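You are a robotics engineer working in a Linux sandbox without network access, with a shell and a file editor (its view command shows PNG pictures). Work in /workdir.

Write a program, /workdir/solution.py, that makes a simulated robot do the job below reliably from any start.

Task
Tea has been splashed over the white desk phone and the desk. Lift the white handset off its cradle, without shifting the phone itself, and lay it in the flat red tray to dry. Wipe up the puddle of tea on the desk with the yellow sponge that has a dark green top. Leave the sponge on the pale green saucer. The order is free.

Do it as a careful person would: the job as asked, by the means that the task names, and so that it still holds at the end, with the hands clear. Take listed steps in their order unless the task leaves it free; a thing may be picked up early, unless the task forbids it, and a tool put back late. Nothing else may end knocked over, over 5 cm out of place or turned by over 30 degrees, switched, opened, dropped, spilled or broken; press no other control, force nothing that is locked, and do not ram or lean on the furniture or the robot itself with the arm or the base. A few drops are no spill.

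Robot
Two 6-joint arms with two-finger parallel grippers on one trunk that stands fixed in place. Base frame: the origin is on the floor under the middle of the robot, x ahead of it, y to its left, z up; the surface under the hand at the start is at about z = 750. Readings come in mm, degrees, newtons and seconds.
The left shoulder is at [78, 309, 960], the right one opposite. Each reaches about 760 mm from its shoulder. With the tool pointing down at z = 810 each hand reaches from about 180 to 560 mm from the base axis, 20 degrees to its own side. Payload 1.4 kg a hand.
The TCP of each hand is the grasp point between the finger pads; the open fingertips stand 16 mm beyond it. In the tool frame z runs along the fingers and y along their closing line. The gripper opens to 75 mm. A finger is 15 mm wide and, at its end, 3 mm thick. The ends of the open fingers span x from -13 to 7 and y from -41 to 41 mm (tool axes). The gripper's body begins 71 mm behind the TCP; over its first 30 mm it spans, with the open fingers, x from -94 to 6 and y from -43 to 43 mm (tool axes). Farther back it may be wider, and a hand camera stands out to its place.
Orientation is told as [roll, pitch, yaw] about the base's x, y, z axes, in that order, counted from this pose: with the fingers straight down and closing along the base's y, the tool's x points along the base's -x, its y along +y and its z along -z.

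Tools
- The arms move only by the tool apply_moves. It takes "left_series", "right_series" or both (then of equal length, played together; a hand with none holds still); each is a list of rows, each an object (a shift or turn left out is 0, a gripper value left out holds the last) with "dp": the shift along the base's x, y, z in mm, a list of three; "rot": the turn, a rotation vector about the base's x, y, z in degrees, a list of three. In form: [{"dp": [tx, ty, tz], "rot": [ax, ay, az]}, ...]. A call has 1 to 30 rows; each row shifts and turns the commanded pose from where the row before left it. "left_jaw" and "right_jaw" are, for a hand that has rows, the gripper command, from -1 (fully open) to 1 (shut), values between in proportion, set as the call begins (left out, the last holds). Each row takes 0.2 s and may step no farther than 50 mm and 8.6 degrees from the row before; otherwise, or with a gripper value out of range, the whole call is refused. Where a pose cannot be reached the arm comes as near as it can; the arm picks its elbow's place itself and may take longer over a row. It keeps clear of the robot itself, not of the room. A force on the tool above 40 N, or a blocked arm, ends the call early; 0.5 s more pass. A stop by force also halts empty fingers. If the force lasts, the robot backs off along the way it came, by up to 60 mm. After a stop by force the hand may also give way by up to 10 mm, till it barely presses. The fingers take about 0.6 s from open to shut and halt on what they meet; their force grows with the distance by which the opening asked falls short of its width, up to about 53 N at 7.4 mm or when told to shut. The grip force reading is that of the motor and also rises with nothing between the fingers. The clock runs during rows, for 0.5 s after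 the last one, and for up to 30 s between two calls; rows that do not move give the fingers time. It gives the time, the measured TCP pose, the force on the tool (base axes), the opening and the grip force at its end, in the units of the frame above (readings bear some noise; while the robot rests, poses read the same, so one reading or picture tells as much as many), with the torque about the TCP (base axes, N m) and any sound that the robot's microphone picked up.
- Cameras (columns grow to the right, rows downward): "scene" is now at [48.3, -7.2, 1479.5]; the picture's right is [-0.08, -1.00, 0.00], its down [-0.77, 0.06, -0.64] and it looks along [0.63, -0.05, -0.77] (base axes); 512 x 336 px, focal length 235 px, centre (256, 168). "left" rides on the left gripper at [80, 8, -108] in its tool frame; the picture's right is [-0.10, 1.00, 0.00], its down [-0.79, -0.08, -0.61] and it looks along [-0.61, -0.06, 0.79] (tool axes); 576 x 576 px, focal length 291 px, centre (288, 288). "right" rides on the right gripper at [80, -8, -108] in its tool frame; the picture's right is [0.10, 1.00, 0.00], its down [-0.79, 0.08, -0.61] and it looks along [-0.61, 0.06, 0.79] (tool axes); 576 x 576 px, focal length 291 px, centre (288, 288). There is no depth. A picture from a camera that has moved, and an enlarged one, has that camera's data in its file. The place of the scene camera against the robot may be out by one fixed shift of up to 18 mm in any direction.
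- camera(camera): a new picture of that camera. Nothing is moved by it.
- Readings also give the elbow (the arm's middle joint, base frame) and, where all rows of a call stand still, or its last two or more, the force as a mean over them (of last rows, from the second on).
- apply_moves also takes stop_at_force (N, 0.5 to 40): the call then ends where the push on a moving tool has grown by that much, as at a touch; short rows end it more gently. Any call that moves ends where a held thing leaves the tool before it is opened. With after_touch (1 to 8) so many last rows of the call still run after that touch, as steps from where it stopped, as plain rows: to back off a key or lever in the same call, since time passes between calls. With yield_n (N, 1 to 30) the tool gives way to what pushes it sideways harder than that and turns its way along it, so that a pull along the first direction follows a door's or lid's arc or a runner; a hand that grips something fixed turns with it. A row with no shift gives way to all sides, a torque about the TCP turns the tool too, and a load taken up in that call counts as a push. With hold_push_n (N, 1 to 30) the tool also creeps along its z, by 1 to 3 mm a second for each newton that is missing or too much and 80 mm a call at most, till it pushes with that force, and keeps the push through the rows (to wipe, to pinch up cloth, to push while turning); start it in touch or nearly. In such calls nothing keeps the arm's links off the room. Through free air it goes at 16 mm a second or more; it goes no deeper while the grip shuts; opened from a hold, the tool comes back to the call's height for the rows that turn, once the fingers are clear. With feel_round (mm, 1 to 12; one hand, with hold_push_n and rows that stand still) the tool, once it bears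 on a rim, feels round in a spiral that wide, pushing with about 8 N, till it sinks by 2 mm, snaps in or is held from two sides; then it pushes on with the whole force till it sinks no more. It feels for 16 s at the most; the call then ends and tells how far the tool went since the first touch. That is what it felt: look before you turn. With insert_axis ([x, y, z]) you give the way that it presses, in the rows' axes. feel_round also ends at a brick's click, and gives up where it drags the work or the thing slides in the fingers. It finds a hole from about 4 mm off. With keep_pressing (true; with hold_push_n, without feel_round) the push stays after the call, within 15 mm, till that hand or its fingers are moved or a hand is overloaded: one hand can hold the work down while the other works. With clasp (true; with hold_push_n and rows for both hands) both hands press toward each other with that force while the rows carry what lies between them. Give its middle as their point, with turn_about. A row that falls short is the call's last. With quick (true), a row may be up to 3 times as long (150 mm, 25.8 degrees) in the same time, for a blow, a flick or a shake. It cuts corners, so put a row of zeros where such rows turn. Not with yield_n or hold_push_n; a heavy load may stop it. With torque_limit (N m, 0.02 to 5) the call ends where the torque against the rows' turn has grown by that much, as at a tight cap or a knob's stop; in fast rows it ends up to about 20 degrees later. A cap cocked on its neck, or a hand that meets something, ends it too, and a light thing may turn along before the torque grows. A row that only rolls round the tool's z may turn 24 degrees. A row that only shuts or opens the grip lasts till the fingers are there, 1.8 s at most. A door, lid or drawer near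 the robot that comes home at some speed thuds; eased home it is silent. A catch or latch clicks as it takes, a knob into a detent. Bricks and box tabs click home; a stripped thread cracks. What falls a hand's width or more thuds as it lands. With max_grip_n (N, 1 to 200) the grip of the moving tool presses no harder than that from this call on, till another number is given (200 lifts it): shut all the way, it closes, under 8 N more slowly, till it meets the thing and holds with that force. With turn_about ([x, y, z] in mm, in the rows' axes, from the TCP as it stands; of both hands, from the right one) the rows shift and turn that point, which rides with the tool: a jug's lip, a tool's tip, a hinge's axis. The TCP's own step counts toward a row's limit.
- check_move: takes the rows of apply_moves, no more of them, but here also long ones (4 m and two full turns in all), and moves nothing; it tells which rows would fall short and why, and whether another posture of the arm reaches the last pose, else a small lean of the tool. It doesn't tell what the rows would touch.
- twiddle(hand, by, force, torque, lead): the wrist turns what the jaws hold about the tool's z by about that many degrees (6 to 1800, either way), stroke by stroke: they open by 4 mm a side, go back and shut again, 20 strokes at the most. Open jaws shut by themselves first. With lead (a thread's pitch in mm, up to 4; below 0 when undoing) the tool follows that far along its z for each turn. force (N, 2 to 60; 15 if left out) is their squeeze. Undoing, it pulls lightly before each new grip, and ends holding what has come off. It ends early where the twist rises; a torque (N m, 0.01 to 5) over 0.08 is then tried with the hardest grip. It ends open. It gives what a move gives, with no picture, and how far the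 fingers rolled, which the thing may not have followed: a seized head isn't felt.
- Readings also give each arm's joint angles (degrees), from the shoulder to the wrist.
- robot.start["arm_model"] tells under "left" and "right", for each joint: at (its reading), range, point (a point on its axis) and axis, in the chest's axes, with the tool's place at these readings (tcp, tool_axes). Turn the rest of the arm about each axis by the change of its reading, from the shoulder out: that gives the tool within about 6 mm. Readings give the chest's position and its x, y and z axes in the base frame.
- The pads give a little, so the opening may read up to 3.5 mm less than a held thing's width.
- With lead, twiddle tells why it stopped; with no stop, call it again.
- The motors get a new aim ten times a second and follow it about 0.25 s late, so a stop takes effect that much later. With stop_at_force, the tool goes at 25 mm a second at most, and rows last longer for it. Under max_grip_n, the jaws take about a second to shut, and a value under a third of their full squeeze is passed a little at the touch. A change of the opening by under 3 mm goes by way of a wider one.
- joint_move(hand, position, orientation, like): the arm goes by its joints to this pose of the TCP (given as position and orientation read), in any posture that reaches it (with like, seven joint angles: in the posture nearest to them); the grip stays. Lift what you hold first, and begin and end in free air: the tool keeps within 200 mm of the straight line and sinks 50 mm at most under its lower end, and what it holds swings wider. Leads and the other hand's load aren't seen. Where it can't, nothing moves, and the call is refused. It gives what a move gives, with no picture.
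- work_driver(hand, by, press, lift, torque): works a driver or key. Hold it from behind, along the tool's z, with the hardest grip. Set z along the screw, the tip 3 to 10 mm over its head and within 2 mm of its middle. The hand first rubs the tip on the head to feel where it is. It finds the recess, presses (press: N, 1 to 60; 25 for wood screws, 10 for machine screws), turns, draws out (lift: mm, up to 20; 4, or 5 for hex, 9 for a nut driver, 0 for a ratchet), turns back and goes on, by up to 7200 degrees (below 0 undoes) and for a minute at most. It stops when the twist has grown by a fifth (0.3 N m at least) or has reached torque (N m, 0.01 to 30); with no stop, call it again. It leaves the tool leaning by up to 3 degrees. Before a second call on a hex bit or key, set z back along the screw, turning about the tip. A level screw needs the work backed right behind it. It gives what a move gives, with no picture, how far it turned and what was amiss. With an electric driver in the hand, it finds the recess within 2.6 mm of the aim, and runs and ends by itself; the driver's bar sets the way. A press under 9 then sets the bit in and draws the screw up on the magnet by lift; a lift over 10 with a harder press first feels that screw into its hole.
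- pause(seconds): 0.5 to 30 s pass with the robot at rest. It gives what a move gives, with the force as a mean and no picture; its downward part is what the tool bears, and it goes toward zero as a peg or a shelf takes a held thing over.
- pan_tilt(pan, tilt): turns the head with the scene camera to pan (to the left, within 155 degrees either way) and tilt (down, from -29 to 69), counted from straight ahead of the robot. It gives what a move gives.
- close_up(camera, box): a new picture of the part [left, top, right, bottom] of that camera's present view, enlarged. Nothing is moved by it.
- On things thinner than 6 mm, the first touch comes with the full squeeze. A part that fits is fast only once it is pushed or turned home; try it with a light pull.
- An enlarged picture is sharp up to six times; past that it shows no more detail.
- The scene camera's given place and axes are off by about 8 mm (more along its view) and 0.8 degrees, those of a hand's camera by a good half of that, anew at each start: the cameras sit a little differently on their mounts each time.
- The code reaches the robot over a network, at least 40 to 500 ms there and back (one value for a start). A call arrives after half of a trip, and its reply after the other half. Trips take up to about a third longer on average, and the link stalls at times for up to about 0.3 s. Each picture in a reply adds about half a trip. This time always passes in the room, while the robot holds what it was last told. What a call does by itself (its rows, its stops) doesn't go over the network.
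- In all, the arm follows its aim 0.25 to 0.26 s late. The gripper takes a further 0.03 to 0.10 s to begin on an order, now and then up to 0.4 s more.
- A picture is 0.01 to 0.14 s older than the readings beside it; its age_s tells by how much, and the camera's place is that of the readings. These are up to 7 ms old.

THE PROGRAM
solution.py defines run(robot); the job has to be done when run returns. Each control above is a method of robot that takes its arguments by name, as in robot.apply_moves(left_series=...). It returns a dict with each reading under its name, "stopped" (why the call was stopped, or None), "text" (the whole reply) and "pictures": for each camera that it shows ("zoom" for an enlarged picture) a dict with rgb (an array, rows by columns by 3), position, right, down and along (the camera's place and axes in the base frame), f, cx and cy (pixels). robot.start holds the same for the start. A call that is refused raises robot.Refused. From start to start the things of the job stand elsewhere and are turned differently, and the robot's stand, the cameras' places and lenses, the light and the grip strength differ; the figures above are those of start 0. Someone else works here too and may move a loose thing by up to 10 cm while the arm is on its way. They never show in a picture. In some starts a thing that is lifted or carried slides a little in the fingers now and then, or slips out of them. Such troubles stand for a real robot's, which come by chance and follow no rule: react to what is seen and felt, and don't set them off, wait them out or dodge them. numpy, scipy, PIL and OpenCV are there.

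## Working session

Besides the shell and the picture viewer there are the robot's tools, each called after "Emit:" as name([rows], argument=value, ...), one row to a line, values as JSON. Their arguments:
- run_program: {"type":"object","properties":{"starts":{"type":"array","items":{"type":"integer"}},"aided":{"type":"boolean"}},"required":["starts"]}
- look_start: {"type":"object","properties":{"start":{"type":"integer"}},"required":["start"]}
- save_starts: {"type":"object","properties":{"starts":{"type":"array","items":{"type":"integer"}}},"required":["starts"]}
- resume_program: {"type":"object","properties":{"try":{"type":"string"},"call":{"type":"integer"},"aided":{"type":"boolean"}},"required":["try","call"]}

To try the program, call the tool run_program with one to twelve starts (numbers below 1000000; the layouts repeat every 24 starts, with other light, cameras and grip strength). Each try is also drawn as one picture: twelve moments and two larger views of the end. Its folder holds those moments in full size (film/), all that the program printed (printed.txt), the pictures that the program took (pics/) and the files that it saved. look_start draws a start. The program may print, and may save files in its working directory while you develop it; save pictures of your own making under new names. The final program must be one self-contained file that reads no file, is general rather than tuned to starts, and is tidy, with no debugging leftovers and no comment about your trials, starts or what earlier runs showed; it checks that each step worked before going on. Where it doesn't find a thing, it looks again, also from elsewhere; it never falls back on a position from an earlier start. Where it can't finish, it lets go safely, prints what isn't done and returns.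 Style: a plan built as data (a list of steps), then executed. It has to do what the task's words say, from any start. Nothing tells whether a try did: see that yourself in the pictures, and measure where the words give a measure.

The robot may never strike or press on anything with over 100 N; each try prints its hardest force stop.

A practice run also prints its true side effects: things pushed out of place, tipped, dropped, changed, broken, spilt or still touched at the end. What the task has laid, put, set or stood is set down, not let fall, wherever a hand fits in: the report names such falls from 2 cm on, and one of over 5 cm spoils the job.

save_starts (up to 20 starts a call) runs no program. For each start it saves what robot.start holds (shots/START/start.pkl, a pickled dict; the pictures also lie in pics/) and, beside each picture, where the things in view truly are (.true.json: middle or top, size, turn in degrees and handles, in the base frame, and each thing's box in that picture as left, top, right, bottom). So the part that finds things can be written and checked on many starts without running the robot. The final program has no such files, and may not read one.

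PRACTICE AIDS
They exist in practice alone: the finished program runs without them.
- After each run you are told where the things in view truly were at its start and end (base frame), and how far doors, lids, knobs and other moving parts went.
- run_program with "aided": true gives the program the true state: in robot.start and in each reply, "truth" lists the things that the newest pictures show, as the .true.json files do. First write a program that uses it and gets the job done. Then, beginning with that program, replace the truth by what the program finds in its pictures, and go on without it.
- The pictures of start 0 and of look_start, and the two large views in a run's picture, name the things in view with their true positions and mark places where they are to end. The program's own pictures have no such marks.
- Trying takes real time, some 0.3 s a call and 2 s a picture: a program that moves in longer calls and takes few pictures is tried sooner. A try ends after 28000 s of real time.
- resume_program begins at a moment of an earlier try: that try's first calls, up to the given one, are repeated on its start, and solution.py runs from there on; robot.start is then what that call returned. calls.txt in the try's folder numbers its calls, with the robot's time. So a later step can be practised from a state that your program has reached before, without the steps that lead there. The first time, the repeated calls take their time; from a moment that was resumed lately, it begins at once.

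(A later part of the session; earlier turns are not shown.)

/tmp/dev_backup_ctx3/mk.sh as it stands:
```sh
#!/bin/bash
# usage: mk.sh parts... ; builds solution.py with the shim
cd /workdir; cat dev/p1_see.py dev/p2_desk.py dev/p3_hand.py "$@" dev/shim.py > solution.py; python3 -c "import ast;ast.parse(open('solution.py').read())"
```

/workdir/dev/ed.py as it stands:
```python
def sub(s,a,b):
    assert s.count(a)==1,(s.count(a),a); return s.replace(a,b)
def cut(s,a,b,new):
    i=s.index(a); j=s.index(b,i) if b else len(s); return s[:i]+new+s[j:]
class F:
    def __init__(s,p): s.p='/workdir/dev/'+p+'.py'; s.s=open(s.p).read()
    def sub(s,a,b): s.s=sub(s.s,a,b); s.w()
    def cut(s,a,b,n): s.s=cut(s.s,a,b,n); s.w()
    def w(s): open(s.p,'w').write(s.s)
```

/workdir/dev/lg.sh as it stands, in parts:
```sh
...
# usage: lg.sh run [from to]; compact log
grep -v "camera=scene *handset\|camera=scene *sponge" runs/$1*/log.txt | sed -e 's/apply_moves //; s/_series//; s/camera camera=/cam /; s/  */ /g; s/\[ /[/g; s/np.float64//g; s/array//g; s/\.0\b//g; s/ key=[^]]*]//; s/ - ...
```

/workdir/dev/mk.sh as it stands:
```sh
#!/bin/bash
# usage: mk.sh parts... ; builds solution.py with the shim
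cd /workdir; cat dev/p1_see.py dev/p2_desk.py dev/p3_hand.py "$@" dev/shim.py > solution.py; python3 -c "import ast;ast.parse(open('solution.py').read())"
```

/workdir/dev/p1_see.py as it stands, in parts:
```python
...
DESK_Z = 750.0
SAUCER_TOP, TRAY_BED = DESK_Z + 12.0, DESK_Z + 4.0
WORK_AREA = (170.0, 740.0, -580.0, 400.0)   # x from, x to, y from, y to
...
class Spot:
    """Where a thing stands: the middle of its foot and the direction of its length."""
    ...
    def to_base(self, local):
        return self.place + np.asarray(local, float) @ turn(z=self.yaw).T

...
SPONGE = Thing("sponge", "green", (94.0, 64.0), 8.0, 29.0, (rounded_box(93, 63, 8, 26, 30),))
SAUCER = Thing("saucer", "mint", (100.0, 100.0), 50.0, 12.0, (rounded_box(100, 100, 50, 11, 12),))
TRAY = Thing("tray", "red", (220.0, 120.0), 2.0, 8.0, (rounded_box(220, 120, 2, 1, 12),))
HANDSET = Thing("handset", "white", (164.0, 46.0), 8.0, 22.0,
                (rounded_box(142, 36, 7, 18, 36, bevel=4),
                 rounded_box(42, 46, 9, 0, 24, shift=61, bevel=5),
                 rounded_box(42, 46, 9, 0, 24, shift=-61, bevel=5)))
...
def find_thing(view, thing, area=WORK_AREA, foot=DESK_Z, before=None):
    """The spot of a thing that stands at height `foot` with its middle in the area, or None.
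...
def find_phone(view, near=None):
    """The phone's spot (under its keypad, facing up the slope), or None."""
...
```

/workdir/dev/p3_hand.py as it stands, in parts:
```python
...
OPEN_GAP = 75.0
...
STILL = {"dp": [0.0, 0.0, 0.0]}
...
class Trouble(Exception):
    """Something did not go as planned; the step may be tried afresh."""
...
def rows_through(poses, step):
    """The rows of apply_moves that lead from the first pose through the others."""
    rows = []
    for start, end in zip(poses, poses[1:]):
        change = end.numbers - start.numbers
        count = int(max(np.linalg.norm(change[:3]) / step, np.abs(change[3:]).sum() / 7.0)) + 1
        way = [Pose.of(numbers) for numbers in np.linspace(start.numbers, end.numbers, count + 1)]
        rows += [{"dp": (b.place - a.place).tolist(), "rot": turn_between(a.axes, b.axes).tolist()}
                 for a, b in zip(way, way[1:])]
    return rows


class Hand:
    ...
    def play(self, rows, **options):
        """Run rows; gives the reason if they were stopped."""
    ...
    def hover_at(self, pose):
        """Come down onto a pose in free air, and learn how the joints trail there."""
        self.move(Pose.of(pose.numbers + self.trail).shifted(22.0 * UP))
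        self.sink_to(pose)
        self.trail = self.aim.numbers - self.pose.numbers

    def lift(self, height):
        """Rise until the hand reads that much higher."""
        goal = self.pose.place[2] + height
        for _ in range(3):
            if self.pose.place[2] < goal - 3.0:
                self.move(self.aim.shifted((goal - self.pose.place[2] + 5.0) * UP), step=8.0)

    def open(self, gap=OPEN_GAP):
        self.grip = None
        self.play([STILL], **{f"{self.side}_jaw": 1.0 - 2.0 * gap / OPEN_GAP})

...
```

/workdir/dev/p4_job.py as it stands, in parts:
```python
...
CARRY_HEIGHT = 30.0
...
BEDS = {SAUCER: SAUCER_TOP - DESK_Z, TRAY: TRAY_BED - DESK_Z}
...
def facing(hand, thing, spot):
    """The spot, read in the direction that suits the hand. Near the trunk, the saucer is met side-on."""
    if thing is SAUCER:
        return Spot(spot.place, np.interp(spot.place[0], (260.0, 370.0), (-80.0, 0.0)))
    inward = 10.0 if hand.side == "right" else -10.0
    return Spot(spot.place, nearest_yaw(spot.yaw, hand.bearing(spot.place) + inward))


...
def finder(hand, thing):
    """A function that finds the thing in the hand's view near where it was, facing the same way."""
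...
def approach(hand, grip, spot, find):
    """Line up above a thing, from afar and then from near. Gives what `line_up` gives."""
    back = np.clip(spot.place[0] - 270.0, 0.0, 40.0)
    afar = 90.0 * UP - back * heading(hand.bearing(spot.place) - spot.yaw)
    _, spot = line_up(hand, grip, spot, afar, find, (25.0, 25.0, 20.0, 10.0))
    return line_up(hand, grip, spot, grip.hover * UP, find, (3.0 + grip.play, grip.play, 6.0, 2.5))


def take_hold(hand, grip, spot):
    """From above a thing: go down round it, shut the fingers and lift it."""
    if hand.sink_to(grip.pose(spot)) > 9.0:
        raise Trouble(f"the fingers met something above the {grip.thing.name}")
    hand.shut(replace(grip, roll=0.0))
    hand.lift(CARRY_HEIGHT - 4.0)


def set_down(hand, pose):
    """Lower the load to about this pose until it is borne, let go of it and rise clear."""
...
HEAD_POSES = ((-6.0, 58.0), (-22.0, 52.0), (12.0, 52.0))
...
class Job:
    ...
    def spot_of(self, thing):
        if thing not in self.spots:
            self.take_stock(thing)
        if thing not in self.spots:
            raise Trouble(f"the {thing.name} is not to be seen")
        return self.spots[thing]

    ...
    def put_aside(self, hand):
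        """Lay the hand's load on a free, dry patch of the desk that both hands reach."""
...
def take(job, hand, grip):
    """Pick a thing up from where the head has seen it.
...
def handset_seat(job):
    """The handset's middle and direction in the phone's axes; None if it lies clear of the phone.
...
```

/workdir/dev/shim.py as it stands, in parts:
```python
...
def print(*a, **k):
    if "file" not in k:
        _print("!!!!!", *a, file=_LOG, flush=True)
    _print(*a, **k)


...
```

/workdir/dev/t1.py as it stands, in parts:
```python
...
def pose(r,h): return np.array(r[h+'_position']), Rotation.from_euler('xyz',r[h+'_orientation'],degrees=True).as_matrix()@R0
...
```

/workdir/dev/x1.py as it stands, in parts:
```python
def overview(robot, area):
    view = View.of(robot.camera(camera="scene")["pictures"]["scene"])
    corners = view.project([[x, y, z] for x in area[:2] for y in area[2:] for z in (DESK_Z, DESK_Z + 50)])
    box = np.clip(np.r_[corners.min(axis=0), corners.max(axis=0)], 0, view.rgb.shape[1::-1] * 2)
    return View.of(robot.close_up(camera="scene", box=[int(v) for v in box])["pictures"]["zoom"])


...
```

```bash
cd /workdir && echo 14; grep -v check_move runs/021_start14/log.txt | awk '/lift the handset/{f=1} f' | grep -E "left_series|camera=left|find_phone|!!!" | sed -E 's/apply_moves //; s/_series//; s/  */ /g; s/\[ /[/g; s/np.float64//g; s/array//g; s/\.0\b//g; s/ (sponge|saucer|tray)=\[[^]]*\]( y[-0-9.]+)?( t[0-9.]+)?( top[0-9.]+)?//g' | cut -c1-190 | head -32; echo 18; grep -v check_move runs/021_start18/log.txt | awk '/lift the handset/{f=1} f' | grep -E "left_series|camera=left|find_phone|!!!|close_up" | sed -E 's/apply_moves //; s/_series//; s/  */ /g; s/\[ /[/g; s/np.float64//g; s/array//g; s/\.0\b//g; s/ (sponge|saucer|tray)=\[[^]]*\](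 y[-0-9.]+)?( t[0-9.]+)?( top[0-9.]+)?//g' | cut -c1-190 | head -40
```

```text
14
 find_phone (([551.1, 127.2, 750. ]), (4))
64 left=7r [70. -198.8 -50. ] -> t120.7 [298.3 222.7 958.4] [3.8 9.6 -0.2] F[-4.9, 1.9, -2.9] gap75.2 f0.1
66 left=7r [229.1 5.5 -18.7] -> t123.3 [527.9 225.8 942.4] [4. 28.3 -0.5] F[-9, 0.4, -2] gap75.2 f0
67 left=4r [0. 0. -22.] -> t124.9 [529.4 224.9 925.6] [4. 28.5 -0.6] F[0.2, -0.3, 2.7] gap75.2 f0
68 camera camera=left handset=[569, 225, 811] y-87 t13 key=[555, 128, 792]
 find_phone (([554.1, 134.2, 752.7]), (4))
70 left=2r [42.3 2.7 -33.6] -> t127.7 [569.7 226.9 890.2] [3.8 28.3 0.3] F[-10.9, 2, -1.5] gap75.2 f0.1
71 left=4r [0. 0. -22.] -> t129.3 [572.5 227.2 870.4] [3.8 28.3 0.3] F[-0.2, -0.6, 1.8] gap75.2 f0.1
72 camera camera=left handset=[569, 225, 811] y-87 t13 key=[555, 128, 792]
 find_phone (([553.5, 132.2, 750.9]), (4))
73 left=6r [-1.4 -1.6 -40.2] -> t132.6 [571.4 226.6 830.8] [3.8 27.9 0.3] F[0, -0.1, 1.2] gap75.2 f0.1
74 left=3r [0. 0. 0.] max_grip_n=30 left_jaw=1 -> t135.6 [570.1 224.7 828.1] [4. 27.8 -0.3] F[0.7, -0.4, 2.9] gap35.9 f28.9
75 left=4r [0. 0. 31.] -> t137.2 [568.4 225.5 839.3] [4.1 26.8 0.1] F[0.6, -0.7, -3.3] gap35.9 f29.1
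76 left=3r [0. 0. 19.8] -> t138.7 [562.4 227.4 856.4] [4. 25.1 0.5] F[-0.3, -0.4, -4.9] gap35.9 f29.1
77 left=10r [-196.5 -13.7 -14.7] -> t141.5 [371.6 218.2 854.3] [4.2 14. 1. ] F[6.7, -0.6, -1.3] gap35.9 f28.9
78 left=3r [0. 0. -44.5] -> t143 [373.8 213.7 816.9] [4.2 15.2 0.4] F[-0.2, 0, 0.5] gap35.9 f29.2
79 left=11r [2.6 -214.1 0. ] -> t146.3 [373.9 3. 813.8] [0.1 14.7 -0.3] F[-5.8, 7.8, -0.3] gap35.9 f28.7
80 left=1r [-1.1 2.2 0.3] -> t147.3 [372.6 4.3 814.4] [0.1 13.9 0.3] F[-1.7, 2.5, -1.2] gap35.9 f29.2
81 left=4r [0. 0. -22.] -> t149 [374.4 1.6 796.5] [0. 14.1 0.1] F[0.4, 0.5, 1.6] gap35.9 f28.4
82 left=3r [1.6 -1.6 -15.5] -> t150.4 [375.7 -0.2 782.7] [0. 14.7 -0.2] F[-0.1, -0.1, 2.1] gap35.8 f28.5
83 left=1r [0. 0. 0.] left_jaw=-0.8879999999999999 -> t151.8 [376.3 -0.4 782. ] [-0. 15. -0.4] F[0.6, -1.5, 2.5] gap70.7 f0.1
84 left=6r [0. 0. 45.] -> t153.8 [372. 3.4 813.3] [-0. 13.9 0.7] F[0.7, 0.3, -3.3] gap70.7 f0
85 left=2r [0. 0. 13.7] -> t155.1 [372.4 3. 827.7] [-0.1 14. 0.6] F[0.1, 1.2, -2.4] gap70.7 f0.1
86 left=1r [0. 0. 0.] left_jaw=-1 -> t156.3 [372.7 3.1 829.1] [-0.1 14.1 0.8] F[0.6, 1.1, -2.2] gap74.7 f0
87 left=19r [-146.5 419.4 173.5] -> t161 [228.8 417.7 1009.1] [19.8 0.3 0.2] F[-4.1, -4, -3.2] gap74.7 f0.2
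 find_phone (([550.7, 128.6, 750. ]), (3.7))
 find_phone (([550.8, 128.7, 750. ]), (3.7))
 find_phone (([550.8, 128.7, 750. ]), (3.6))
 find_phone (([549.9, 131.3, 750. ]), (3.7))
 find_phone (([549.3, 124.9, 750. ]), (3.9))
18
67 close_up camera=scene box=[105, 108, 426, 271] handset=[569, 225, 811] y-87 t13
 find_phone (([554.9, 119.2, 750. ]), (3.3))
68 left=7r [70. -207.1 -50. ] -> t105.2 [296.1 212.3 961.9] [3.3 9.7 -0.4] F[-2.7, 1.5, -1.1] gap75.2 f0.1
70 left=7r [234.1 6.1 -18.7] -> t107.6 [533.6 218.4 943.3] [3.3 28.4 -0.4] F[-10, 1.9, -3.4] gap75.2 f0.1
71 left=4r [0. 0. -22.] -> t109.1 [533.7 217.6 925.3] [3.2 28.5 -0.4] F[-0.3, -0.5, 1.7] gap75.2 f0
72 camera camera=left handset=[569, 225, 811] y-87 t13 key=[555, 128, 792]
 find_phone (([560.3, 130.5, 750.5]), (3.9))
74 left=2r [44.4 6.3 -35.5] -> t111.5 [579.4 223.1 888. ] [4. 28.5 -0.2] F[-10.4, 1.8, -0.7] gap75.2 f0.1
75 left=4r [0. 0. -22.] -> t113 [579.4 223.6 869.6] [4. 28.2 -0.2] F[-0.1, 0.1, 2.7] gap75.2 f0.1
76 camera camera=left handset=[569, 225, 811] y-87 t13 key=[555, 128, 792]
 find_phone (([556.9, 125.4, 760.5]), (8.7))
78 left=1r [-12.6 -3.6 30.2] -> t115.6 [563.3 224.8 881.7] [8.7 26.1 0.8] F[-3.6, 2.9, -2.8] gap75.2 f0
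79 left=4r [0. 0. -22.] -> t117.1 [566. 222.6 870.3] [8.6 27. 0.4] F[2.7, 0.2, 0.9] gap75.2 f0.1
80 camera camera=left handset=[569, 225, 811] y-87 t13 key=[555, 128, 792]
 find_phone (([550.9, 117.6, 755. ]), (7.2))
82 left=1r [-2.8 -10.7 24. ] -> t119.4 [562.2 211.9 884.1] [7.4 27.5 0.3] F[3.4, -0.3, -1.3] gap75.2 f0
83 left=4r [0. 0. -22.] -> t120.8 [562.5 212. 870.1] [7.3 28. 0.1] F[4.8, -0.6, 1.9] gap75.2 f0.2
84 camera camera=left handset=[569, 225, 811] y-87 t13 key=[555, 128, 792]
 find_phone (([553.8, 118.1, 752.8]), (9))
85 left=6r [0.7 0.7 -38. ] -> t123.9 [565. 213.3 841.1] [8.7 29. -0.3] F[5, -1.3, 1.3] gap75.2 f0
86 left=3r [0. 0. 0.] max_grip_n=30 left_jaw=1 -> t126.8 [564.5 212.9 839.7] [8.9 29. -0.1] F[-1.9, 0.7, 1.2] gap37 f29.4
87 left=4r [0. 0. 31.] -> t128.2 [559.4 213.1 855.5] [8.6 26.9 0.4] F[-3.4, 1.9, -3] gap36 f29.9
88 left=2r [0. 0. 15.2] -> t129.2 [557.6 213.8 863.7] [8.7 26.1 0.8] F[-2.9, 1.2, -4.7] gap36 f30
89 left=10r [-196.7 -11.4 -14.7] -> t131.9 [365. 204.2 861.8] [8.8 14. 1.1] F[6.9, -0.9, -2.2] gap35.8 f28.1
90 left=3r [0. 0. -50.6] -> t133.2 [367.2 201.9 818.2] [8.7 15.1 0.4] F[0.8, 1.3, 0.8] gap35.8 f28.4
91 left=11r [8.9 -200.4 0. ] -> t135.2 [369.7 126.3 814.9] [5.2 15.2 -0.2] F[-4.3, 2.4, -0.3] gap16.2 f0.2 STOP stopped in row 6 (left hand): the held thing left the tool; the commanded pose
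92 left=4r [0. 0. 0.] -> t136.7 [368.8 126.2 815.4] [5.4 15. 0. ] F[0, 0.4, -0.2] gap0 f3.3
!!!!! Trouble: the left hand does not hold the handset
93 left=1r [0. 0. 0.] left_jaw=-1 -> t138 [369.3 126.4 815.2] [5.4 15.1 -0. ] F[-0.7, -0.6, 1.5] gap74.9 f0
94 left=6r [0. 0. 60.] -> t139.8 [368.8 127.2 870.6] [5.5 14.7 0.2] F[0.1, -0.3, -2.1] gap74.9 f0.1
96 left=15r [-139.7 293.7 135.1] -> t144.3 [231.3 420.8 1011.4] [20.1 0.8 0.2] F[-3.1, -3.3, -3.8] gap74.9 f0
98 close_up camera=scene box=[105, 108, 426, 271] handset=[372, 159, 768] y-83 t0
 find_phone (([554.6, 118.4, 750. ]), (3.8))
103 close_up camera=scene box=[222, 105, 320, 187] handset=[372, 159, 768] y-83 t0
105 close_up camera=scene box=[105, 108, 426, 271] handset=[372, 159, 768] y-83 t0
 find_phone (([554.5, 118.4, 750. ]), (3.8))
152 close_up camera=scene box=[220, 106, 319, 188] handset=[613, -135, 772] y-4 t0
154 close_up camera=scene box=[179, 147, 280, 240] handset=[613, -135, 772] y-4 t0
156 close_up camera=scene box=[298, 134, 405, 214] handset=[613, -135, 772] y-4 t0
158 close_up camera=scene box=[105, 108, 426, 271] handset=[613, -135, 772] y-4 t0
```

```bash
cd /workdir && cat > dev/e41.py <<'EOF'
import sys; sys.path.insert(0,'/workdir/dev')
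from ed import F
j=F('p4_job')
j.sub('''    hand.open(min(hand.gap + 35.0, OPEN_GAP))
    hand.lift(40.0)
    hand.open()
''','''    hand.open()
    hand.lift(40.0)
''')
j.sub("LOOKOUTS = {SAUCER: (8.0, 58.0, CARRY_HEIGHT), TRAY: (-44.0, 0.0, CARRY_HEIGHT)}","LOOKOUTS = {SAUCER: (8.0, 58.0, 38.0), TRAY: (-44.0, 0.0, 32.0)}")
j.sub('''            hand.hover_at(grip.pose(spot, CARRY_HEIGHT - 4.0))
            seen''','''            hand.hover_at(grip.pose(spot, BEDS[holder] + 22.0))
            seen''')
j.sub('''        self.first_view = self.phone = self.puddle = None
''','''        self.first_views = {}
        self.phone = self.puddle = None
''')
j.sub('''        self.spots = {}
        self.seat_shifts''','''        self.spots = {}
        self.loose_things = {SPONGE, SAUCER, TRAY}
        self.seat_shifts''')
j.sub('''    def park(self, hand):''','''    @property
    def first_view(self):
        """What the head saw at the outset when it was turned as it is now."""
        view = self.first_views[self.head_pose]
        return replace(view, place=view.place + self.head_shift)

    def park(self, hand):''')
j.sub('''            for thing in (SPONGE, SAUCER, TRAY, HANDSET):
                spot = found.get(thing) or find_thing(view, thing, before=self.first_view if thing is HANDSET else None)
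                if spot:
                    found[thing] = self.spots[thing] = spot
            if all(thing in found for thing in wanted):
                return
''','''            for thing in self.loose_things - found:
                spot = find_thing(view, thing, before=self.first_view if thing is HANDSET else None)
                if spot:
                    self.spots[thing] = spot
                    found.add(thing)
            if found.issuperset(wanted):
                return
''')
j.sub("        found = {}\n","        found = set()\n")
j.sub('''    for head_pose in HEAD_POSES:
        view = job.overview(WORK_AREA, head_pose)
        job.phone = find_phone(view)
''','''    job.first_views = {head_pose: job.overview(WORK_AREA, head_pose) for head_pose in HEAD_POSES}
    for view in job.first_views.values():
        job.phone = find_phone(view)
''')
j.sub('''    job.first_view = replace(view, place=view.place + job.head_shift)
''','')
j.sub('''    """Pick a thing up from where the head has seen it.

    An upright hand does not reach far, so what had to be taken that way is laid out and taken anew."""
    thing = grip.thing
    take_hold(hand, *approach(hand, grip, facing(hand, thing, job.spot_of(thing)), finder(hand, thing)))
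    if hand.grip.lean != grip.lean:
        job.put_aside(hand)
        take_hold(hand, *approach(hand, grip, job.spots[thing], finder(hand, thing)))
''','''    """Pick a thing up from its last known spot, which is forgotten whether that works or not.

    An upright hand does not reach far, so what had to be taken that way is laid out and taken anew."""
    thing = grip.thing
    spot = facing(hand, thing, job.spot_of(thing))
    del job.spots[thing]
    take_hold(hand, *approach(hand, grip, spot, finder(hand, thing)))
    if hand.grip.lean != grip.lean:
        job.put_aside(hand)
        take(job, hand, grip)
''')
j.sub('''    hand, seat = job.left, handset_seat(job)
''','''    hand, seat = job.left, handset_seat(job)
    job.loose_things.add(HANDSET)
''')
h=F('p3_hand')
h.sub('''    def open(self, gap=OPEN_GAP):
        self.grip = None
        self.play([STILL], **{f"{self.side}_jaw": 1.0 - 2.0 * gap / OPEN_GAP})
''','''    def open(self):
        self.grip = None
        self.play([STILL], **{f"{self.side}_jaw": -1.0})
''')
EOF
python3 dev/e41.py
cat > dev/t23.py <<'EOF'
import re,glob,numpy as np
for f in sorted(glob.glob('runs/0[12]*/log.txt')):
    L=[l for l in open(f)]
    g={}
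    for l in L:
        for n in ('handset','tray','sponge','saucer'):
            m=re.search(n+r'=\[([^]]*)\](?: y([-\d.]+))?',l)
            if m: g[n]=(np.array([float(x) for x in m.group(1).split(',')]),m.group(2))
    if len(g)==4 and np.linalg.norm((g['handset'][0]-g['tray'][0])[:2])<60:
        print(f.split('/')[1], 'tray',g['tray'][0][:2],'handset-tray',(g['handset'][0]-g['tray'][0])[:2],g['handset'][1],' sponge-saucer',(g['sponge'][0]-g['saucer'][0])[:2],g['saucer'][0][:2])
EOF
python3 dev/t23.py
```

```text
011_start0 tray [ 600. -120.] handset-tray [ 5. -7.] -1.0  sponge-saucer [5. 0.] [ 477. -310.]
012_start2 tray [600. -70.] handset-tray [ 7. -9.] 0.0  sponge-saucer [ -5. 349.] [ 393. -300.]
012_start4 tray [ 600. -120.] handset-tray [-3. -4.] -1.0  sponge-saucer [ 2. -3.] [ 361. -312.]
013_start3 tray [ 600. -120.] handset-tray [ 4. -7.] 1.0  sponge-saucer [5. 3.] [ 324. -397.]
015_start12 tray [550. -70.] handset-tray [ 5. -9.] 0.0  sponge-saucer [4. 3.] [ 359. -281.]
015_start16 tray [600. -70.] handset-tray [ 5. -8.] -1.0  sponge-saucer [ 5. -1.] [ 529. -276.]
015_start2 tray [600. -70.] handset-tray [  4. -13.] -2.0  sponge-saucer [2. 4.] [ 393. -300.]
015_start5 tray [ 550. -170.] handset-tray [ 1. -8.] 1.0  sponge-saucer [ 6. -3.] [ 456. -403.]
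015_start9 tray [ 600. -120.] handset-tray [  3. -11.] 1.0  sponge-saucer [ 3. -4.] [ 308. -361.]
017_start10 tray [ 600. -120.] handset-tray [ -1. -11.] -1.0  sponge-saucer [ 5. -1.] [ 454. -325.]
019_start0 tray [ 600. -120.] handset-tray [ 0. -5.] 0.0  sponge-saucer [ -3. 202.] [ 477. -310.]
019_start5 tray [ 550. -170.] handset-tray [-2. -8.] 0.0  sponge-saucer [-166.  272.] [ 456. -403.]
019_start6 tray [600. -70.] handset-tray [14. -8.] 2.0  sponge-saucer [128.  39.] [ 388. -260.]
020_start3 tray [ 600. -120.] handset-tray [ 1. -3.] 0.0  sponge-saucer [ 17. 309.] [ 324. -397.]
020_start5 tray [ 550. -170.] handset-tray [-4. -6.] 1.0  sponge-saucer [-166.  272.] [ 456. -403.]
020_start7 tray [ 600. -120.] handset-tray [22. -2.] -1.0  sponge-saucer [ 51. 146.] [ 399. -330.]
021_start11 tray [ 600. -120.] handset-tray [  3. -10.] -1.0  sponge-saucer [6. 1.] [ 523. -354.]
021_start14 tray [ 600. -120.] handset-tray [ 2. -7.] -3.0  sponge-saucer [ 8. -2.] [ 368. -361.]
021_start17 tray [ 550. -170.] handset-tray [  6. -11.] 0.0  sponge-saucer [4. 1.] [ 334. -418.]
021_start18 tray [ 600. -120.] handset-tray [ 13. -15.] -4.0  sponge-saucer [ 8. -2.] [ 432. -419.]
```

```bash
cd /workdir && cat > dev/e42.py <<'EOF'
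import sys; sys.path.insert(0,'/workdir/dev')
from ed import F
j=F('p4_job')
j.sub('''# How high each holder bears its load, and from where the load leaves it in view (in its axes).
BEDS = {SAUCER: SAUCER_TOP - DESK_Z, TRAY: TRAY_BED - DESK_Z}
''','''# In each holder's axes: where the soft arm is sent for the load to come down in its middle,
# and from where the load leaves the holder in view.
BEDS = {SAUCER: (-4.0, 0.0, SAUCER_TOP - DESK_Z), TRAY: (8.0, 3.0, TRAY_BED - DESK_Z)}
''')
j.sub('''            hand.hover_at(grip.pose(spot, BEDS[holder] + 22.0))
''','''            bed = Spot(spot.to_base(BEDS[holder]), spot.yaw)
            hand.hover_at(grip.pose(bed, 22.0))
''')
j.sub("set_down(hand, grip.pose(spot, BEDS[holder]))","set_down(hand, grip.pose(bed))")
EOF
python3 dev/e42.py && bash dev/mk.sh dev/p4_job.py && grep -n "first_view" dev/p4_job.py; du -sh runs
```

```text
154:        self.first_views = {}
162:    def first_view(self):
164:        view = self.first_views[self.head_pose]
196:                spot = find_thing(view, thing, before=self.first_view if thing is HANDSET else None)
287:    job.first_views = {head_pose: job.overview(WORK_AREA, head_pose) for head_pose in HEAD_POSES}
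288:    for view in job.first_views.values():
389:    head = job.first_view.place
454:    handset = find_thing(view, HANDSET, area, TRAY_BED, before=job.first_view)
612M	runs
```

Emit:
run_program(starts=[13,19,20,21,22], aided=true)

```text
start 13: the program ran to its end; ended at 235 s after 157 calls; force stops 0; side effects: none; picture: runs/022_start13/film.png
truly, at the start (base frame, mm): cordless phone handset middle [569.0, 275.0, 811.0], turned -87.0 degrees; void card tray bed top [600.0, -70.0, 754.0], turned -90.0 degrees; sponge middle [337.0, -109.0, 766.0]; saucer middle [434.0, -297.0, 756.0], turned 70.0 degrees; white printer scanner lid middle [570.0, 608.0, 921.0], turned to -0.0 degrees (shut 0.0, open 80.0); white printer middle [568.0, 628.0, 841.0], turned -178.0 degrees; void card tray middle [600.0, -70.0, 756.0], turned -90.0 degrees; desk phone star key middle [516.0, 197.0, 783.0], slid to -0.0 (shut 0.0, open 2.0); desk phone seven key middle [535.0, 198.0, 787.0], slid to -0.0 (shut 0.0, open 2.0); white printer cord middle [689.0, 408.0, 762.0]; desk phone four key middle [553.0, 199.0, 791.0], slid to -0.0 (shut 0.0, open 2.0); desk phone zero key middle [517.0, 176.0, 783.0], slid to -0.0 (shut 0.0, open 2.0); desk phone hash key middle [518.0, 155.0, 784.0], slid to -0.0 (shut 0.0, open 2.0); desk phone one key middle [572.0, 201.0, 796.0], slid to -0.0 (shut 0.0, open 2.0); desk phone eight key middle [536.0, 177.0, 788.0], slid to -0.0 (shut 0.0, open 2.0); desk phone nine key middle [537.0, 156.0, 788.0], slid to -0.0 (shut 0.0, open 2.0)
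truly, at the end (base frame, mm): cordless phone handset middle [599.0, -68.0, 772.0], turned -2.0 degrees; void card tray bed top [600.0, -70.0, 754.0], turned -90.0 degrees; sponge middle [436.0, -291.0, 778.0]; saucer middle [434.0, -297.0, 756.0], turned 70.0 degrees; white printer scanner lid middle [570.0, 608.0, 921.0], turned to -0.0 degrees (shut 0.0, open 80.0); white printer middle [568.0, 628.0, 841.0], turned -178.0 degrees; gift box middle [485.0, -706.0, 838.0], turned -91.0 degrees; desk phone star key middle [516.0, 197.0, 783.0], slid to -0.0 (shut 0.0, open 2.0); desk phone seven key middle [534.0, 198.0, 787.0], slid to -0.0 (shut 0.0, open 2.0); desk phone zero key middle [517.0, 176.0, 783.0], slid to -0.0 (shut 0.0, open 2.0)
truly, parts that move: white printer scanner lid turns from 0 (shut) to 80 (open) degrees: -0 at the start, -0 to -0 on the way, -0 at the end; desk phone star key slides from 0 (shut) to 2 (open) mm: -0 at the start, -0 to -0 on the way, -0 at the end; desk phone seven key slides from 0 (shut) to 2 (open) mm: -0 at the start, -0 to -0 on the way, -0 at the end; desk phone four key slides from 0 (shut) to 2 (open) mm: -0 at the start, -0 to -0 on the way, -0 at the end; desk phone zero key slides from 0 (shut) to 2 (open) mm: -0 at the start, -0 to -0 on the way, -0 at the end; desk phone hash key slides from 0 (shut) to 2 (open) mm: -0 at the start, -0 to -0 on the way, -0 at the end; desk phone one key slides from 0 (shut) to 2 (open) mm: -0 at the start, -0 to -0 on the way, -0 at the end; desk phone eight key slides from 0 (shut) to 2 (open) mm: -0 at the start, -0 to -0 on the way, -0 at the end

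start 19: the program ran to its end; ended at 191 s after 168 calls; force stops 0; side effects: none; picture: runs/022_start19/film.png
truly, at the start (base frame, mm): cordless phone handset middle [569.0, 225.0, 811.0], turned -87.0 degrees; void card tray bed top [600.0, -120.0, 754.0], turned -90.0 degrees; sponge middle [443.0, -94.0, 766.0]; saucer middle [339.0, -264.0, 756.0], turned -140.0 degrees; white printer scanner lid middle [570.0, 558.0, 921.0], turned to -0.0 degrees (shut 0.0, open 80.0); white printer middle [568.0, 578.0, 841.0], turned -178.0 degrees; void card tray middle [600.0, -120.0, 756.0], turned -90.0 degrees; white printer cord middle [689.0, 358.0, 762.0]; desk phone hash key middle [518.0, 105.0, 784.0], slid to -0.0 (shut 0.0, open 2.0); desk phone star key middle [516.0, 147.0, 783.0], slid to -0.0 (shut 0.0, open 2.0); desk phone seven key middle [535.0, 148.0, 787.0], slid to -0.0 (shut 0.0, open 2.0); desk phone nine key middle [537.0, 106.0, 788.0], slid to -0.0 (shut 0.0, open 2.0); desk phone four key middle [553.0, 149.0, 791.0], slid to -0.0 (shut 0.0, open 2.0); desk phone zero key middle [517.0, 126.0, 783.0], slid to -0.0 (shut 0.0, open 2.0); desk phone six key middle [556.0, 107.0, 792.0], slid to -0.0 (shut 0.0, open 2.0); desk phone one key middle [572.0, 151.0, 796.0], slid to -0.0 (shut 0.0, open 2.0)
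truly, at the end (base frame, mm): cordless phone handset middle [600.0, -117.0, 772.0], turned -2.0 degrees; void card tray bed top [600.0, -120.0, 754.0], turned -90.0 degrees; sponge middle [344.0, -261.0, 778.0]; saucer middle [339.0, -264.0, 756.0], turned -140.0 degrees; white printer scanner lid middle [570.0, 558.0, 921.0], turned to -0.0 degrees (shut 0.0, open 80.0); white printer middle [568.0, 578.0, 841.0], turned -178.0 degrees
truly, parts that move: white printer scanner lid turns from 0 (shut) to 80 (open) degrees: -0 at the start, -0 to -0 on the way, -0 at the end; desk phone hash key slides from 0 (shut) to 2 (open) mm: -0 at the start, -0 to -0 on the way, -0 at the end; desk phone star key slides from 0 (shut) to 2 (open) mm: -0 at the start, -0 to -0 on the way, -0 at the end; desk phone seven key slides from 0 (shut) to 2 (open) mm: -0 at the start, -0 to -0 on the way, -0 at the end; desk phone nine key slides from 0 (shut) to 2 (open) mm: -0 at the start, -0 to -0 on the way, -0 at the end; desk phone four key slides from 0 (shut) to 2 (open) mm: -0 at the start, -0 to -0 on the way, -0 at the end; desk phone zero key slides from 0 (shut) to 2 (open) mm: -0 at the start, -0 to -0 on the way, -0 at the end; desk phone six key slides from 0 (shut) to 2 (open) mm: -0 at the start, -0 to -0 on the way, -0 at the end

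start 20: the program ran to its end; ended at 251 s after 222 calls; force stops 0; side effects: none; picture: runs/022_start20/film.png
truly, at the start (base frame, mm): cordless phone handset middle [569.0, 225.0, 811.0], turned -87.0 degrees; void card tray bed top [600.0, -120.0, 754.0], turned -90.0 degrees; sponge middle [457.0, -110.0, 766.0]; saucer middle [378.0, -273.0, 756.0], turned 149.0 degrees; white printer scanner lid middle [570.0, 558.0, 921.0], turned to -0.0 degrees (shut 0.0, open 80.0); white printer middle [568.0, 578.0, 841.0], turned -178.0 degrees; void card tray middle [600.0, -120.0, 756.0], turned -90.0 degrees; desk phone hash key middle [518.0, 105.0, 784.0], slid to -0.0 (shut 0.0, open 2.0); desk phone nine key middle [537.0, 106.0, 788.0], slid to -0.0 (shut 0.0, open 2.0); desk phone zero key middle [517.0, 126.0, 783.0], slid to -0.0 (shut 0.0, open 2.0); desk phone eight key middle [536.0, 127.0, 788.0], slid to -0.0 (shut 0.0, open 2.0); desk phone star key middle [516.0, 147.0, 783.0], slid to -0.0 (shut 0.0, open 2.0); desk phone seven key middle [535.0, 148.0, 787.0], slid to -0.0 (shut 0.0, open 2.0)
truly, at the end (base frame, mm): cordless phone handset middle [603.0, -119.0, 772.0], turned 2.0 degrees; void card tray bed top [600.0, -120.0, 754.0], turned -90.0 degrees; sponge middle [377.0, -274.0, 778.0]; saucer middle [378.0, -273.0, 756.0], turned 149.0 degrees; white printer scanner lid middle [570.0, 558.0, 921.0], turned to -0.0 degrees (shut 0.0, open 80.0); white printer middle [568.0, 578.0, 841.0], turned -178.0 degrees; gift box cord handle middle [422.0, -755.0, 891.0], turned to 138.0 degrees (shut -25.0, open 138.0)
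truly, parts that move: white printer scanner lid turns from 0 (shut) to 80 (open) degrees: -0 at the start, -0 to -0 on the way, -0 at the end; desk phone hash key slides from 0 (shut) to 2 (open) mm: -0 at the start, -0 to -0 on the way, -0 at the end; desk phone nine key slides from 0 (shut) to 2 (open) mm: -0 at the start, -0 to -0 on the way, -0 at the end; desk phone zero key slides from 0 (shut) to 2 (open) mm: -0 at the start, -0 to -0 on the way, -0 at the end; desk phone eight key slides from 0 (shut) to 2 (open) mm: -0 at the start, -0 to -0 on the way, -0 at the end; desk phone star key slides from 0 (shut) to 2 (open) mm: -0 at the start, -0 to -0 on the way, -0 at the end; desk phone seven key slides from 0 (shut) to 2 (open) mm: -0 at the start, -0 to -0 on the way, -0 at the end; desk phone four key slides from 0 (shut) to 2 (open) mm: -0 at the start, -0 to -0 on the way, -0 at the end
Trouble: the left hand does not come to rest in line

start 21: the program ran to its end; ended at 210 s after 156 calls; force stops 0; side effects: none; picture: runs/022_start21/film.png
truly, at the start (base frame, mm): cordless phone handset middle [519.0, 275.0, 811.0], turned -87.0 degrees; void card tray bed top [550.0, -70.0, 754.0], turned -90.0 degrees; sponge middle [376.0, -109.0, 766.0]; saucer middle [355.0, -248.0, 756.0], turned 169.0 degrees; white printer scanner lid middle [520.0, 608.0, 921.0], turned to -0.0 degrees (shut 0.0, open 80.0); white printer middle [518.0, 628.0, 841.0], turned -178.0 degrees; void card tray middle [550.0, -70.0, 756.0], turned -90.0 degrees; desk phone hash key middle [468.0, 155.0, 784.0], slid to -0.0 (shut 0.0, open 2.0); white printer cord middle [639.0, 408.0, 762.0]; desk phone nine key middle [487.0, 156.0,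 788.0], slid to -0.0 (shut 0.0, open 2.0); desk phone six key middle [506.0, 158.0, 792.0], slid to -0.0 (shut 0.0, open 2.0); desk phone zero key middle [467.0, 176.0, 783.0], slid to -0.0 (shut 0.0, open 2.0); desk phone star key middle [466.0, 197.0, 783.0], slid to -0.0 (shut 0.0, open 2.0); desk phone seven key middle [485.0, 198.0, 787.0], slid to -0.0 (shut 0.0, open 2.0); desk phone eight key middle [486.0, 177.0, 788.0], slid to -0.0 (shut 0.0, open 2.0); desk phone three key middle [525.0, 159.0, 797.0], slid to -0.0 (shut 0.0, open 2.0)
truly, at the end (base frame, mm): cordless phone handset middle [549.0, -69.0, 772.0], turned 0.0 degrees; void card tray bed top [550.0, -70.0, 754.0], turned -90.0 degrees; sponge middle [357.0, -245.0, 778.0]; saucer middle [355.0, -248.0, 756.0], turned 169.0 degrees; gift box cord handle middle [372.0, -705.0, 891.0], turned to 138.0 degrees (shut -25.0, open 138.0); white printer scanner lid middle [520.0, 608.0, 921.0], turned to -0.0 degrees (shut 0.0, open 80.0); white printer middle [518.0, 628.0, 841.0], turned -178.0 degrees; gift box middle [435.0, -706.0, 838.0], turned -91.0 degrees; desk phone star key middle [466.0, 197.0, 783.0], slid to -0.0 (shut 0.0, open 2.0); desk phone seven key middle [485.0, 198.0, 787.0], slid to -0.0 (shut 0.0, open 2.0); desk phone zero key middle [467.0, 176.0, 783.0], slid to -0.0 (shut 0.0, open 2.0); desk phone four key middle [503.0, 199.0, 791.0], slid to -0.0 (shut 0.0, open 2.0); desk phone eight key middle [486.0, 177.0, 788.0], slid to -0.0 (shut 0.0, open 2.0); desk phone hash key middle [468.0, 155.0, 784.0], slid to -0.0 (shut 0.0, open 2.0); desk phone one key middle [522.0, 201.0, 796.0], slid to -0.0 (shut 0.0, open 2.0); desk phone five key middle [505.0, 178.0,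 792.0], slid to -0.0 (shut 0.0, open 2.0)
truly, parts that move: white printer scanner lid turns from 0 (shut) to 80 (open) degrees: -0 at the start, -0 to -0 on the way, -0 at the end; desk phone hash key slides from 0 (shut) to 2 (open) mm: -0 at the start, -0 to -0 on the way, -0 at the end; desk phone nine key slides from 0 (shut) to 2 (open) mm: -0 at the start, -0 to -0 on the way, -0 at the end; desk phone six key slides from 0 (shut) to 2 (open) mm: -0 at the start, -0 to -0 on the way, -0 at the end; desk phone zero key slides from 0 (shut) to 2 (open) mm: -0 at the start, -0 to -0 on the way, -0 at the end; desk phone star key slides from 0 (shut) to 2 (open) mm: -0 at the start, -0 to -0 on the way, -0 at the end; desk phone seven key slides from 0 (shut) to 2 (open) mm: -0 at the start, -0 to -0 on the way, -0 at the end; desk phone eight key slides from 0 (shut) to 2 (open) mm: -0 at the start, -0 to -0 on the way, -0 at the end

start 22: the program ran to its end; ended at 190 s after 151 calls; force stops 0; side effects: none; picture: runs/022_start22/film.png
truly, at the start (base frame, mm): cordless phone handset middle [569.0, 275.0, 811.0], turned -87.0 degrees; void card tray bed top [600.0, -70.0, 754.0], turned -90.0 degrees; sponge middle [419.0, -72.0, 766.0]; saucer middle [323.0, -320.0, 756.0], turned 72.0 degrees; white printer scanner lid middle [570.0, 608.0, 921.0], turned to -0.0 degrees (shut 0.0, open 80.0); white printer middle [568.0, 628.0, 841.0], turned -178.0 degrees; void card tray middle [600.0, -70.0, 756.0], turned -90.0 degrees; desk phone star key middle [516.0, 197.0, 783.0], slid to -0.0 (shut 0.0, open 2.0); desk phone seven key middle [535.0, 198.0, 787.0], slid to -0.0 (shut 0.0, open 2.0); desk phone hash key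 middle [518.0, 155.0, 784.0], slid to -0.0 (shut 0.0, open 2.0); white printer cord middle [689.0, 408.0, 762.0]; desk phone four key middle [553.0, 199.0, 791.0], slid to -0.0 (shut 0.0, open 2.0); desk phone zero key middle [517.0, 176.0, 783.0], slid to -0.0 (shut 0.0, open 2.0); desk phone nine key middle [537.0, 156.0, 788.0], slid to -0.0 (shut 0.0, open 2.0); desk phone one key middle [572.0, 201.0, 796.0], slid to -0.0 (shut 0.0, open 2.0); desk phone eight key middle [536.0, 177.0, 788.0], slid to -0.0 (shut 0.0, open 2.0)
truly, at the end (base frame, mm): cordless phone handset middle [603.0, -69.0, 772.0], turned 0.0 degrees; void card tray bed top [600.0, -70.0, 754.0], turned -90.0 degrees; sponge middle [326.0, -320.0, 778.0]; saucer middle [323.0, -320.0, 756.0], turned 72.0 degrees; white printer scanner lid middle [570.0, 608.0, 921.0], turned to -0.0 degrees (shut 0.0, open 80.0); gift box middle [485.0, -706.0, 838.0], turned -91.0 degrees; white printer middle [568.0, 628.0, 841.0], turned -178.0 degrees; desk phone star key middle [516.0, 197.0, 783.0], slid to -0.0 (shut 0.0, open 2.0); desk phone seven key middle [535.0, 198.0, 787.0], slid to -0.0 (shut 0.0, open 2.0); desk phone zero key middle [517.0, 176.0, 783.0], slid to -0.0 (shut 0.0, open 2.0); desk phone four key middle [553.0, 199.0, 791.0], slid to -0.0 (shut 0.0, open 2.0); desk phone eight key middle [536.0, 177.0, 788.0], slid to -0.0 (shut 0.0, open 2.0)
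truly, parts that move: white printer scanner lid turns from 0 (shut) to 80 (open) degrees: -0 at the start, -0 to -0 on the way, -0 at the end; desk phone star key slides from 0 (shut) to 2 (open) mm: -0 at the start, -0 to -0 on the way, -0 at the end; desk phone seven key slides from 0 (shut) to 2 (open) mm: -0 at the start, -0 to -0 on the way, -0 at the end; desk phone hash key slides from 0 (shut) to 2 (open) mm: -0 at the start, -0 to -0 on the way, -0 at the end; desk phone four key slides from 0 (shut) to 2 (open) mm: -0 at the start, -0 to -0 on the way, -0 at the end; desk phone zero key slides from 0 (shut) to 2 (open) mm: -0 at the start, -0 to -0 on the way, -0 at the end; desk phone nine key slides from 0 (shut) to 2 (open) mm: -0 at the start, -0 to -0 on the way, -0 at the end; desk phone one key slides from 0 (shut) to 2 (open) mm: -0 at the start, -0 to -0 on the way, -0 at the end
```

```bash
cd /workdir && cat > dev/lh.sh <<'EOF'
#!/bin/bash
# usage: lh.sh run [n]; left-hand part of a log
grep -v check_move runs/$1/log.txt | awk '/lift the handset/{f=1} f' | grep -E "left_series|camera=left|find_phone|!!!" | grep -v "left_series=4r \[  0.   0. -22.\]XX" | sed -E 's/apply_moves //; s/_series//; s/  */ /g; s/\[ /[/g; s/np.float64//g; s/array//g; s/\.0\b//g; s/ (sponge|saucer|tray)=\[[^]]*\]( y[-0-9.]+)?( t[0-9.]+)?( top[0-9.]+)?//g; s/ -> t[0-9.]*//; s/camera camera=/cam /; s/ gap7[45].* f0.*//' | cut -c1-160 | head -${2:-60}
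EOF
bash dev/lh.sh 022_start20 75
```

```text
 find_phone (([538.9, 140.4, 750. ]), (4))
71 left=6r [70. -185.6 -50. ] [297.2 235.6 960.2] [4. 9.4 -0.3] F[-4.1, 2.7, -2]
73 left=7r [216.7 4.6 -18.7] [514.1 239.2 943.6] [3.8 27.7 -0.4] F[-7.6, 0.8, -1.7]
74 left=4r [0. 0. -22.] [517.6 238.4 926.8] [3.8 28.5 -0.5] F[-0.2, 0, 1.7]
75 cam left handset=[569, 225, 811] y-87 t13 key=[555, 128, 792]
 find_phone (([545.2, 110. , 753.6]), (8.5))
77 left=2r [-2.2 -31.9 18.1] [514.7 209. 940.4] [8.4 27.6 0.4] F[-9.1, 3.7, -2.5]
78 left=4r [0. 0. -22.] [516.6 208.7 923.1] [8.3 27.9 0.3] F[0.3, 0.8, 2.5]
79 cam left handset=[569, 225, 811] y-87 t13 key=[555, 128, 792]
 find_phone (([557.7, 118.1, 750.5]), (3.5))
81 left=2r [59.4 2.7 -33.3] [575.6 207.9 887. ] [3.9 28.4 0.3] F[-12.6, 1.9, -1.5]
82 left=4r [0. 0. -22.] [575.3 208.3 869.4] [3.9 28.3 0.4] F[1.7, -0.9, 2.5]
83 cam left handset=[569, 225, 811] y-87 t13 key=[555, 128, 792]
 find_phone (([549.5, 122.8, 758.8]), (7.9))
85 left=1r [-14.6 8.9 28.7] [558.1 216.7 882.3] [7. 26.5 0.1] F[9.9, -2.7, -0.5]
86 left=4r [0. 0. -22.] [559.8 217.8 870.9] [7.2 27.6 -0.2] F[1.8, -1.1, 2]
87 cam left handset=[569, 225, 811] y-87 t13 key=[555, 128, 792]
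 find_phone (([550.7, 121.2, 760. ]), (8.2))
89 left=1r [1.5 -2.1 28.4] [560. 216.1 889.9] [8.3 27. -0.1] F[-4.5, 0.2, -2.8]
90 left=4r [0. 0. -22.] [560.9 218.4 876. ] [8.6 27.7 -0.1] F[-2.4, 0.5, 1.4]
91 cam left handset=[569, 225, 811] y-87 t13 key=[555, 128, 792]
 find_phone (([545.3, 114.9, 759. ]), (8.9))
93 left=1r [-6.1 -8.9 22.3] [550.9 211.8 882.4] [8.8 26.3 0.8] F[5.7, -0.4, -3]
94 left=4r [0. 0. -22.] [556.1 209.5 875. ] [8.9 28. 0. ] F[1.1, -0.9, 0.8]
95 cam left handset=[569, 225, 811] y-87 t13 key=[555, 128, 792]
 find_phone (([548.2, 130.1, 747.1]), (2))
97 left=1r [12.9 13.4 11.4] [569. 219.7 890.9] [2.1 28.7 0. ] F[-9.3, 1.1, -0.6]
98 left=4r [0. 0. -22.] [569.6 220.1 870.8] [2.2 28.7 0.1] F[-0.6, -0.8, 2]
99 cam left handset=[569, 225, 811] y-87 t13 key=[555, 128, 792]
 find_phone (([549.8, 124.5, 763.7]), (8.8))
101 left=2r [-10.1 -1. 32.2] [554.7 223. 881.9] [8.5 25.6 0.6] F[-2.7, 1.4, -2.6]
102 left=4r [0. 0. -22.] [557.3 221.4 871.4] [8.5 26.8 0.2] F[3.9, -0.3, 0.7]
103 cam left handset=[569, 225, 811] y-87 t13 key=[555, 128, 792]
 find_phone (([549.2, 114.8, 759.2]), (7.6))
!!!!! Trouble: the left hand does not come to rest in line
104 left=1r [0. 0. 0.] left_jaw=-1 [557.2 221.3 871.4] [8.5 26.8 0.2] F[4, 0.5, -0.1]
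105 left=6r [0. 0. 60.] [557.1 222.1 925.3] [8.5 26.3 0.4] F[-0.4, 1, -1.2]
107 left=15r [-327.5 199.7 76.9] [229.3 417.1 1008.3] [19.9 0. 0.2] F[-2.8, -2.2, -2.9]
 find_phone (([538.9, 140.4, 750. ]), (4))
110 left=6r [70. -185.6 -50. ] [299.1 231.3 962.6] [4. 10.6 -0.7] F[-0.5, 1.2, 1.4]
112 left=7r [216.9 3.5 -17. ] [516.8 233.6 945.1] [4.1 28.5 -0.7] F[1.5, -0.5, 1]
113 left=4r [0. 0. -22.] [518.9 235.4 927.9] [4.2 29. -0.7] F[-3.3, 0.2, 1.8]
114 cam left handset=[569, 225, 811] y-87 t13 key=[555, 128, 792]
 find_phone (([547.1, 112.1, 758.8]), (9.6))
116 left=2r [-3.5 -27.3 22.2] [514.2 211.1 944.1] [9.4 27.9 0.2] F[-4.7, 2.3, -2.2]
117 left=4r [0. 0. -22.] [515.2 210.6 928.2] [9.3 28.2 0. ] F[-0.4, 0.3, 3.4]
118 cam left handset=[569, 225, 811] y-87 t13 key=[555, 128, 792]
 find_phone (([554.5, 126.5, 748. ]), (2.5))
120 left=3r [59.3 8.9 -40.9] [572.8 219.2 884.9] [3.3 28. 0.7] F[-11.7, 1.3, -1.4]
121 left=4r [0. 0. -22.] [574. 218.8 865.5] [3.2 28.1 0.7] F[0.9, -1, 2.2]
122 cam left handset=[569, 225, 811] y-87 t13 key=[555, 128, 792]
 find_phone (([550.9, 126. , 760.6]), (8.4))
124 left=2r [-12.8 1.7 34.4] [559.6 220.8 885.9] [7.8 26.3 0.2] F[10.7, -2.2, -0.1]
125 left=4r [0. 0. -22.] [561.2 221.1 872.4] [7.8 27.1 -0.2] F[8.6, -1.6, 1.3]
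126 cam left handset=[569, 225, 811] y-87 t13 key=[555, 128, 792]
 find_phone (([549.2, 120.4, 759.7]), (9.7))
128 left=1r [-3.9 -6. 26.6] [554.8 218.7 886.5] [9.8 26.7 0.4] F[-0.5, 1, -3.5]
129 left=4r [0. 0. -22.] [558.9 217.2 876.8] [9.8 28.1 -0.1] F[3.1, 1, 1.5]
130 cam left handset=[569, 225, 811] y-87 t13 key=[555, 128, 792]
 find_phone (([550.5, 126. , 755.1]), (5))
132 left=1r [7.5 2.5 17.6] [565.6 216.8 897.9] [5.6 28.6 -0.2] F[-9.9, 1.6, -1.6]
133 left=4r [0. 0. -22.] [566.8 216.4 879.6] [5.3 28.8 0. ] F[1.2, -0.4, 3.1]
134 cam left handset=[569, 225, 811] y-87 t13 key=[555, 128, 792]
 find_phone (([549.9, 117.6, 762.6]), (9.5))
136 left=1r [-8.4 -4.1 22.3] [553. 217.2 881. ] [9.5 25.9 0.6] F[0.9, 1.1, -2.3]
137 left=4r [0. 0. -22.] [556.6 216.4 871.7] [9.4 27. 0.2] F[4.7, -0.6, 0.3]
138 cam left handset=[569, 225, 811] y-87 t13 key=[555, 128, 792]
 find_phone (([550.1, 124.1, 756.9]), (4))
140 left=1r [11. 1.2 24.5] [565.8 215.3 894.4] [4.4 28.2 0.2] F[5.4, -1.7, 0.6]
141 left=4r [0. 0. -22.] [567.8 214.6 881. ] [4.4 29.1 0. ] F[0.3, -0.7, 1.5]
142 cam left handset=[569, 225, 811] y-87 t13 key=[555, 128, 792]
 find_phone (([549.5, 116.9, 762.2]), (9))
143 left=6r [-9. -3.1 -39.5] [559.5 211.3 841.7] [8.3 27.6 -0.2] F[3.6, -0.3, 1.5]
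144 left=3r [0. 0. 0.] max_grip_n=30 left_jaw=1 [557.6 212.6 837.4] [8.6 27.5 0. ] F[-6.5, 1.6, 0.3] gap37.3 f26.1
145 left=4r [0. 0. 31.] [554.8 214. 851.3] [8.6 26. 0.4] F[-3.7, 0.7, -4] gap36 f26.8
```

```bash
cd /workdir && cat > dev/e43.py <<'EOF'
import sys; sys.path.insert(0,'/workdir/dev')
from ed import F
j=F('p4_job')
j.sub('''    tolerance (along, across, up, yaw). Gives the grip that reaches it and the spot as last measured."""
''','''    tolerance (along, across, up, yaw), which widens with every look as the joints have play.

    Gives the grip that reaches the spot, and the spot as last measured."""
''')
j.sub('''    for _ in range(6):
        grip = reaching_grip''','''    for slack in np.linspace(1.0, 2.5, 7):
        grip = reaching_grip''')
j.sub('''        if np.all(miss < tolerance):
            break
    if np.any(miss > 2.5 * np.array(tolerance)):
        raise Trouble(f"the {hand.side} hand does not come to rest in line")
    return grip, spot
''','''        if np.all(miss < slack * np.array(tolerance)):
            return grip, spot
    raise Trouble(f"the {hand.side} hand does not come to rest in line")
''')
EOF
python3 dev/e43.py && bash dev/mk.sh dev/p4_job.py && awk 'length>118{print FILENAME": "FNR": "length}' dev/p[1-4]_*.py; rm -f runs/01[1-7]*/pics/*.png 2>/dev/null
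```

```text
dev/p4_job.py: 230: 121
```

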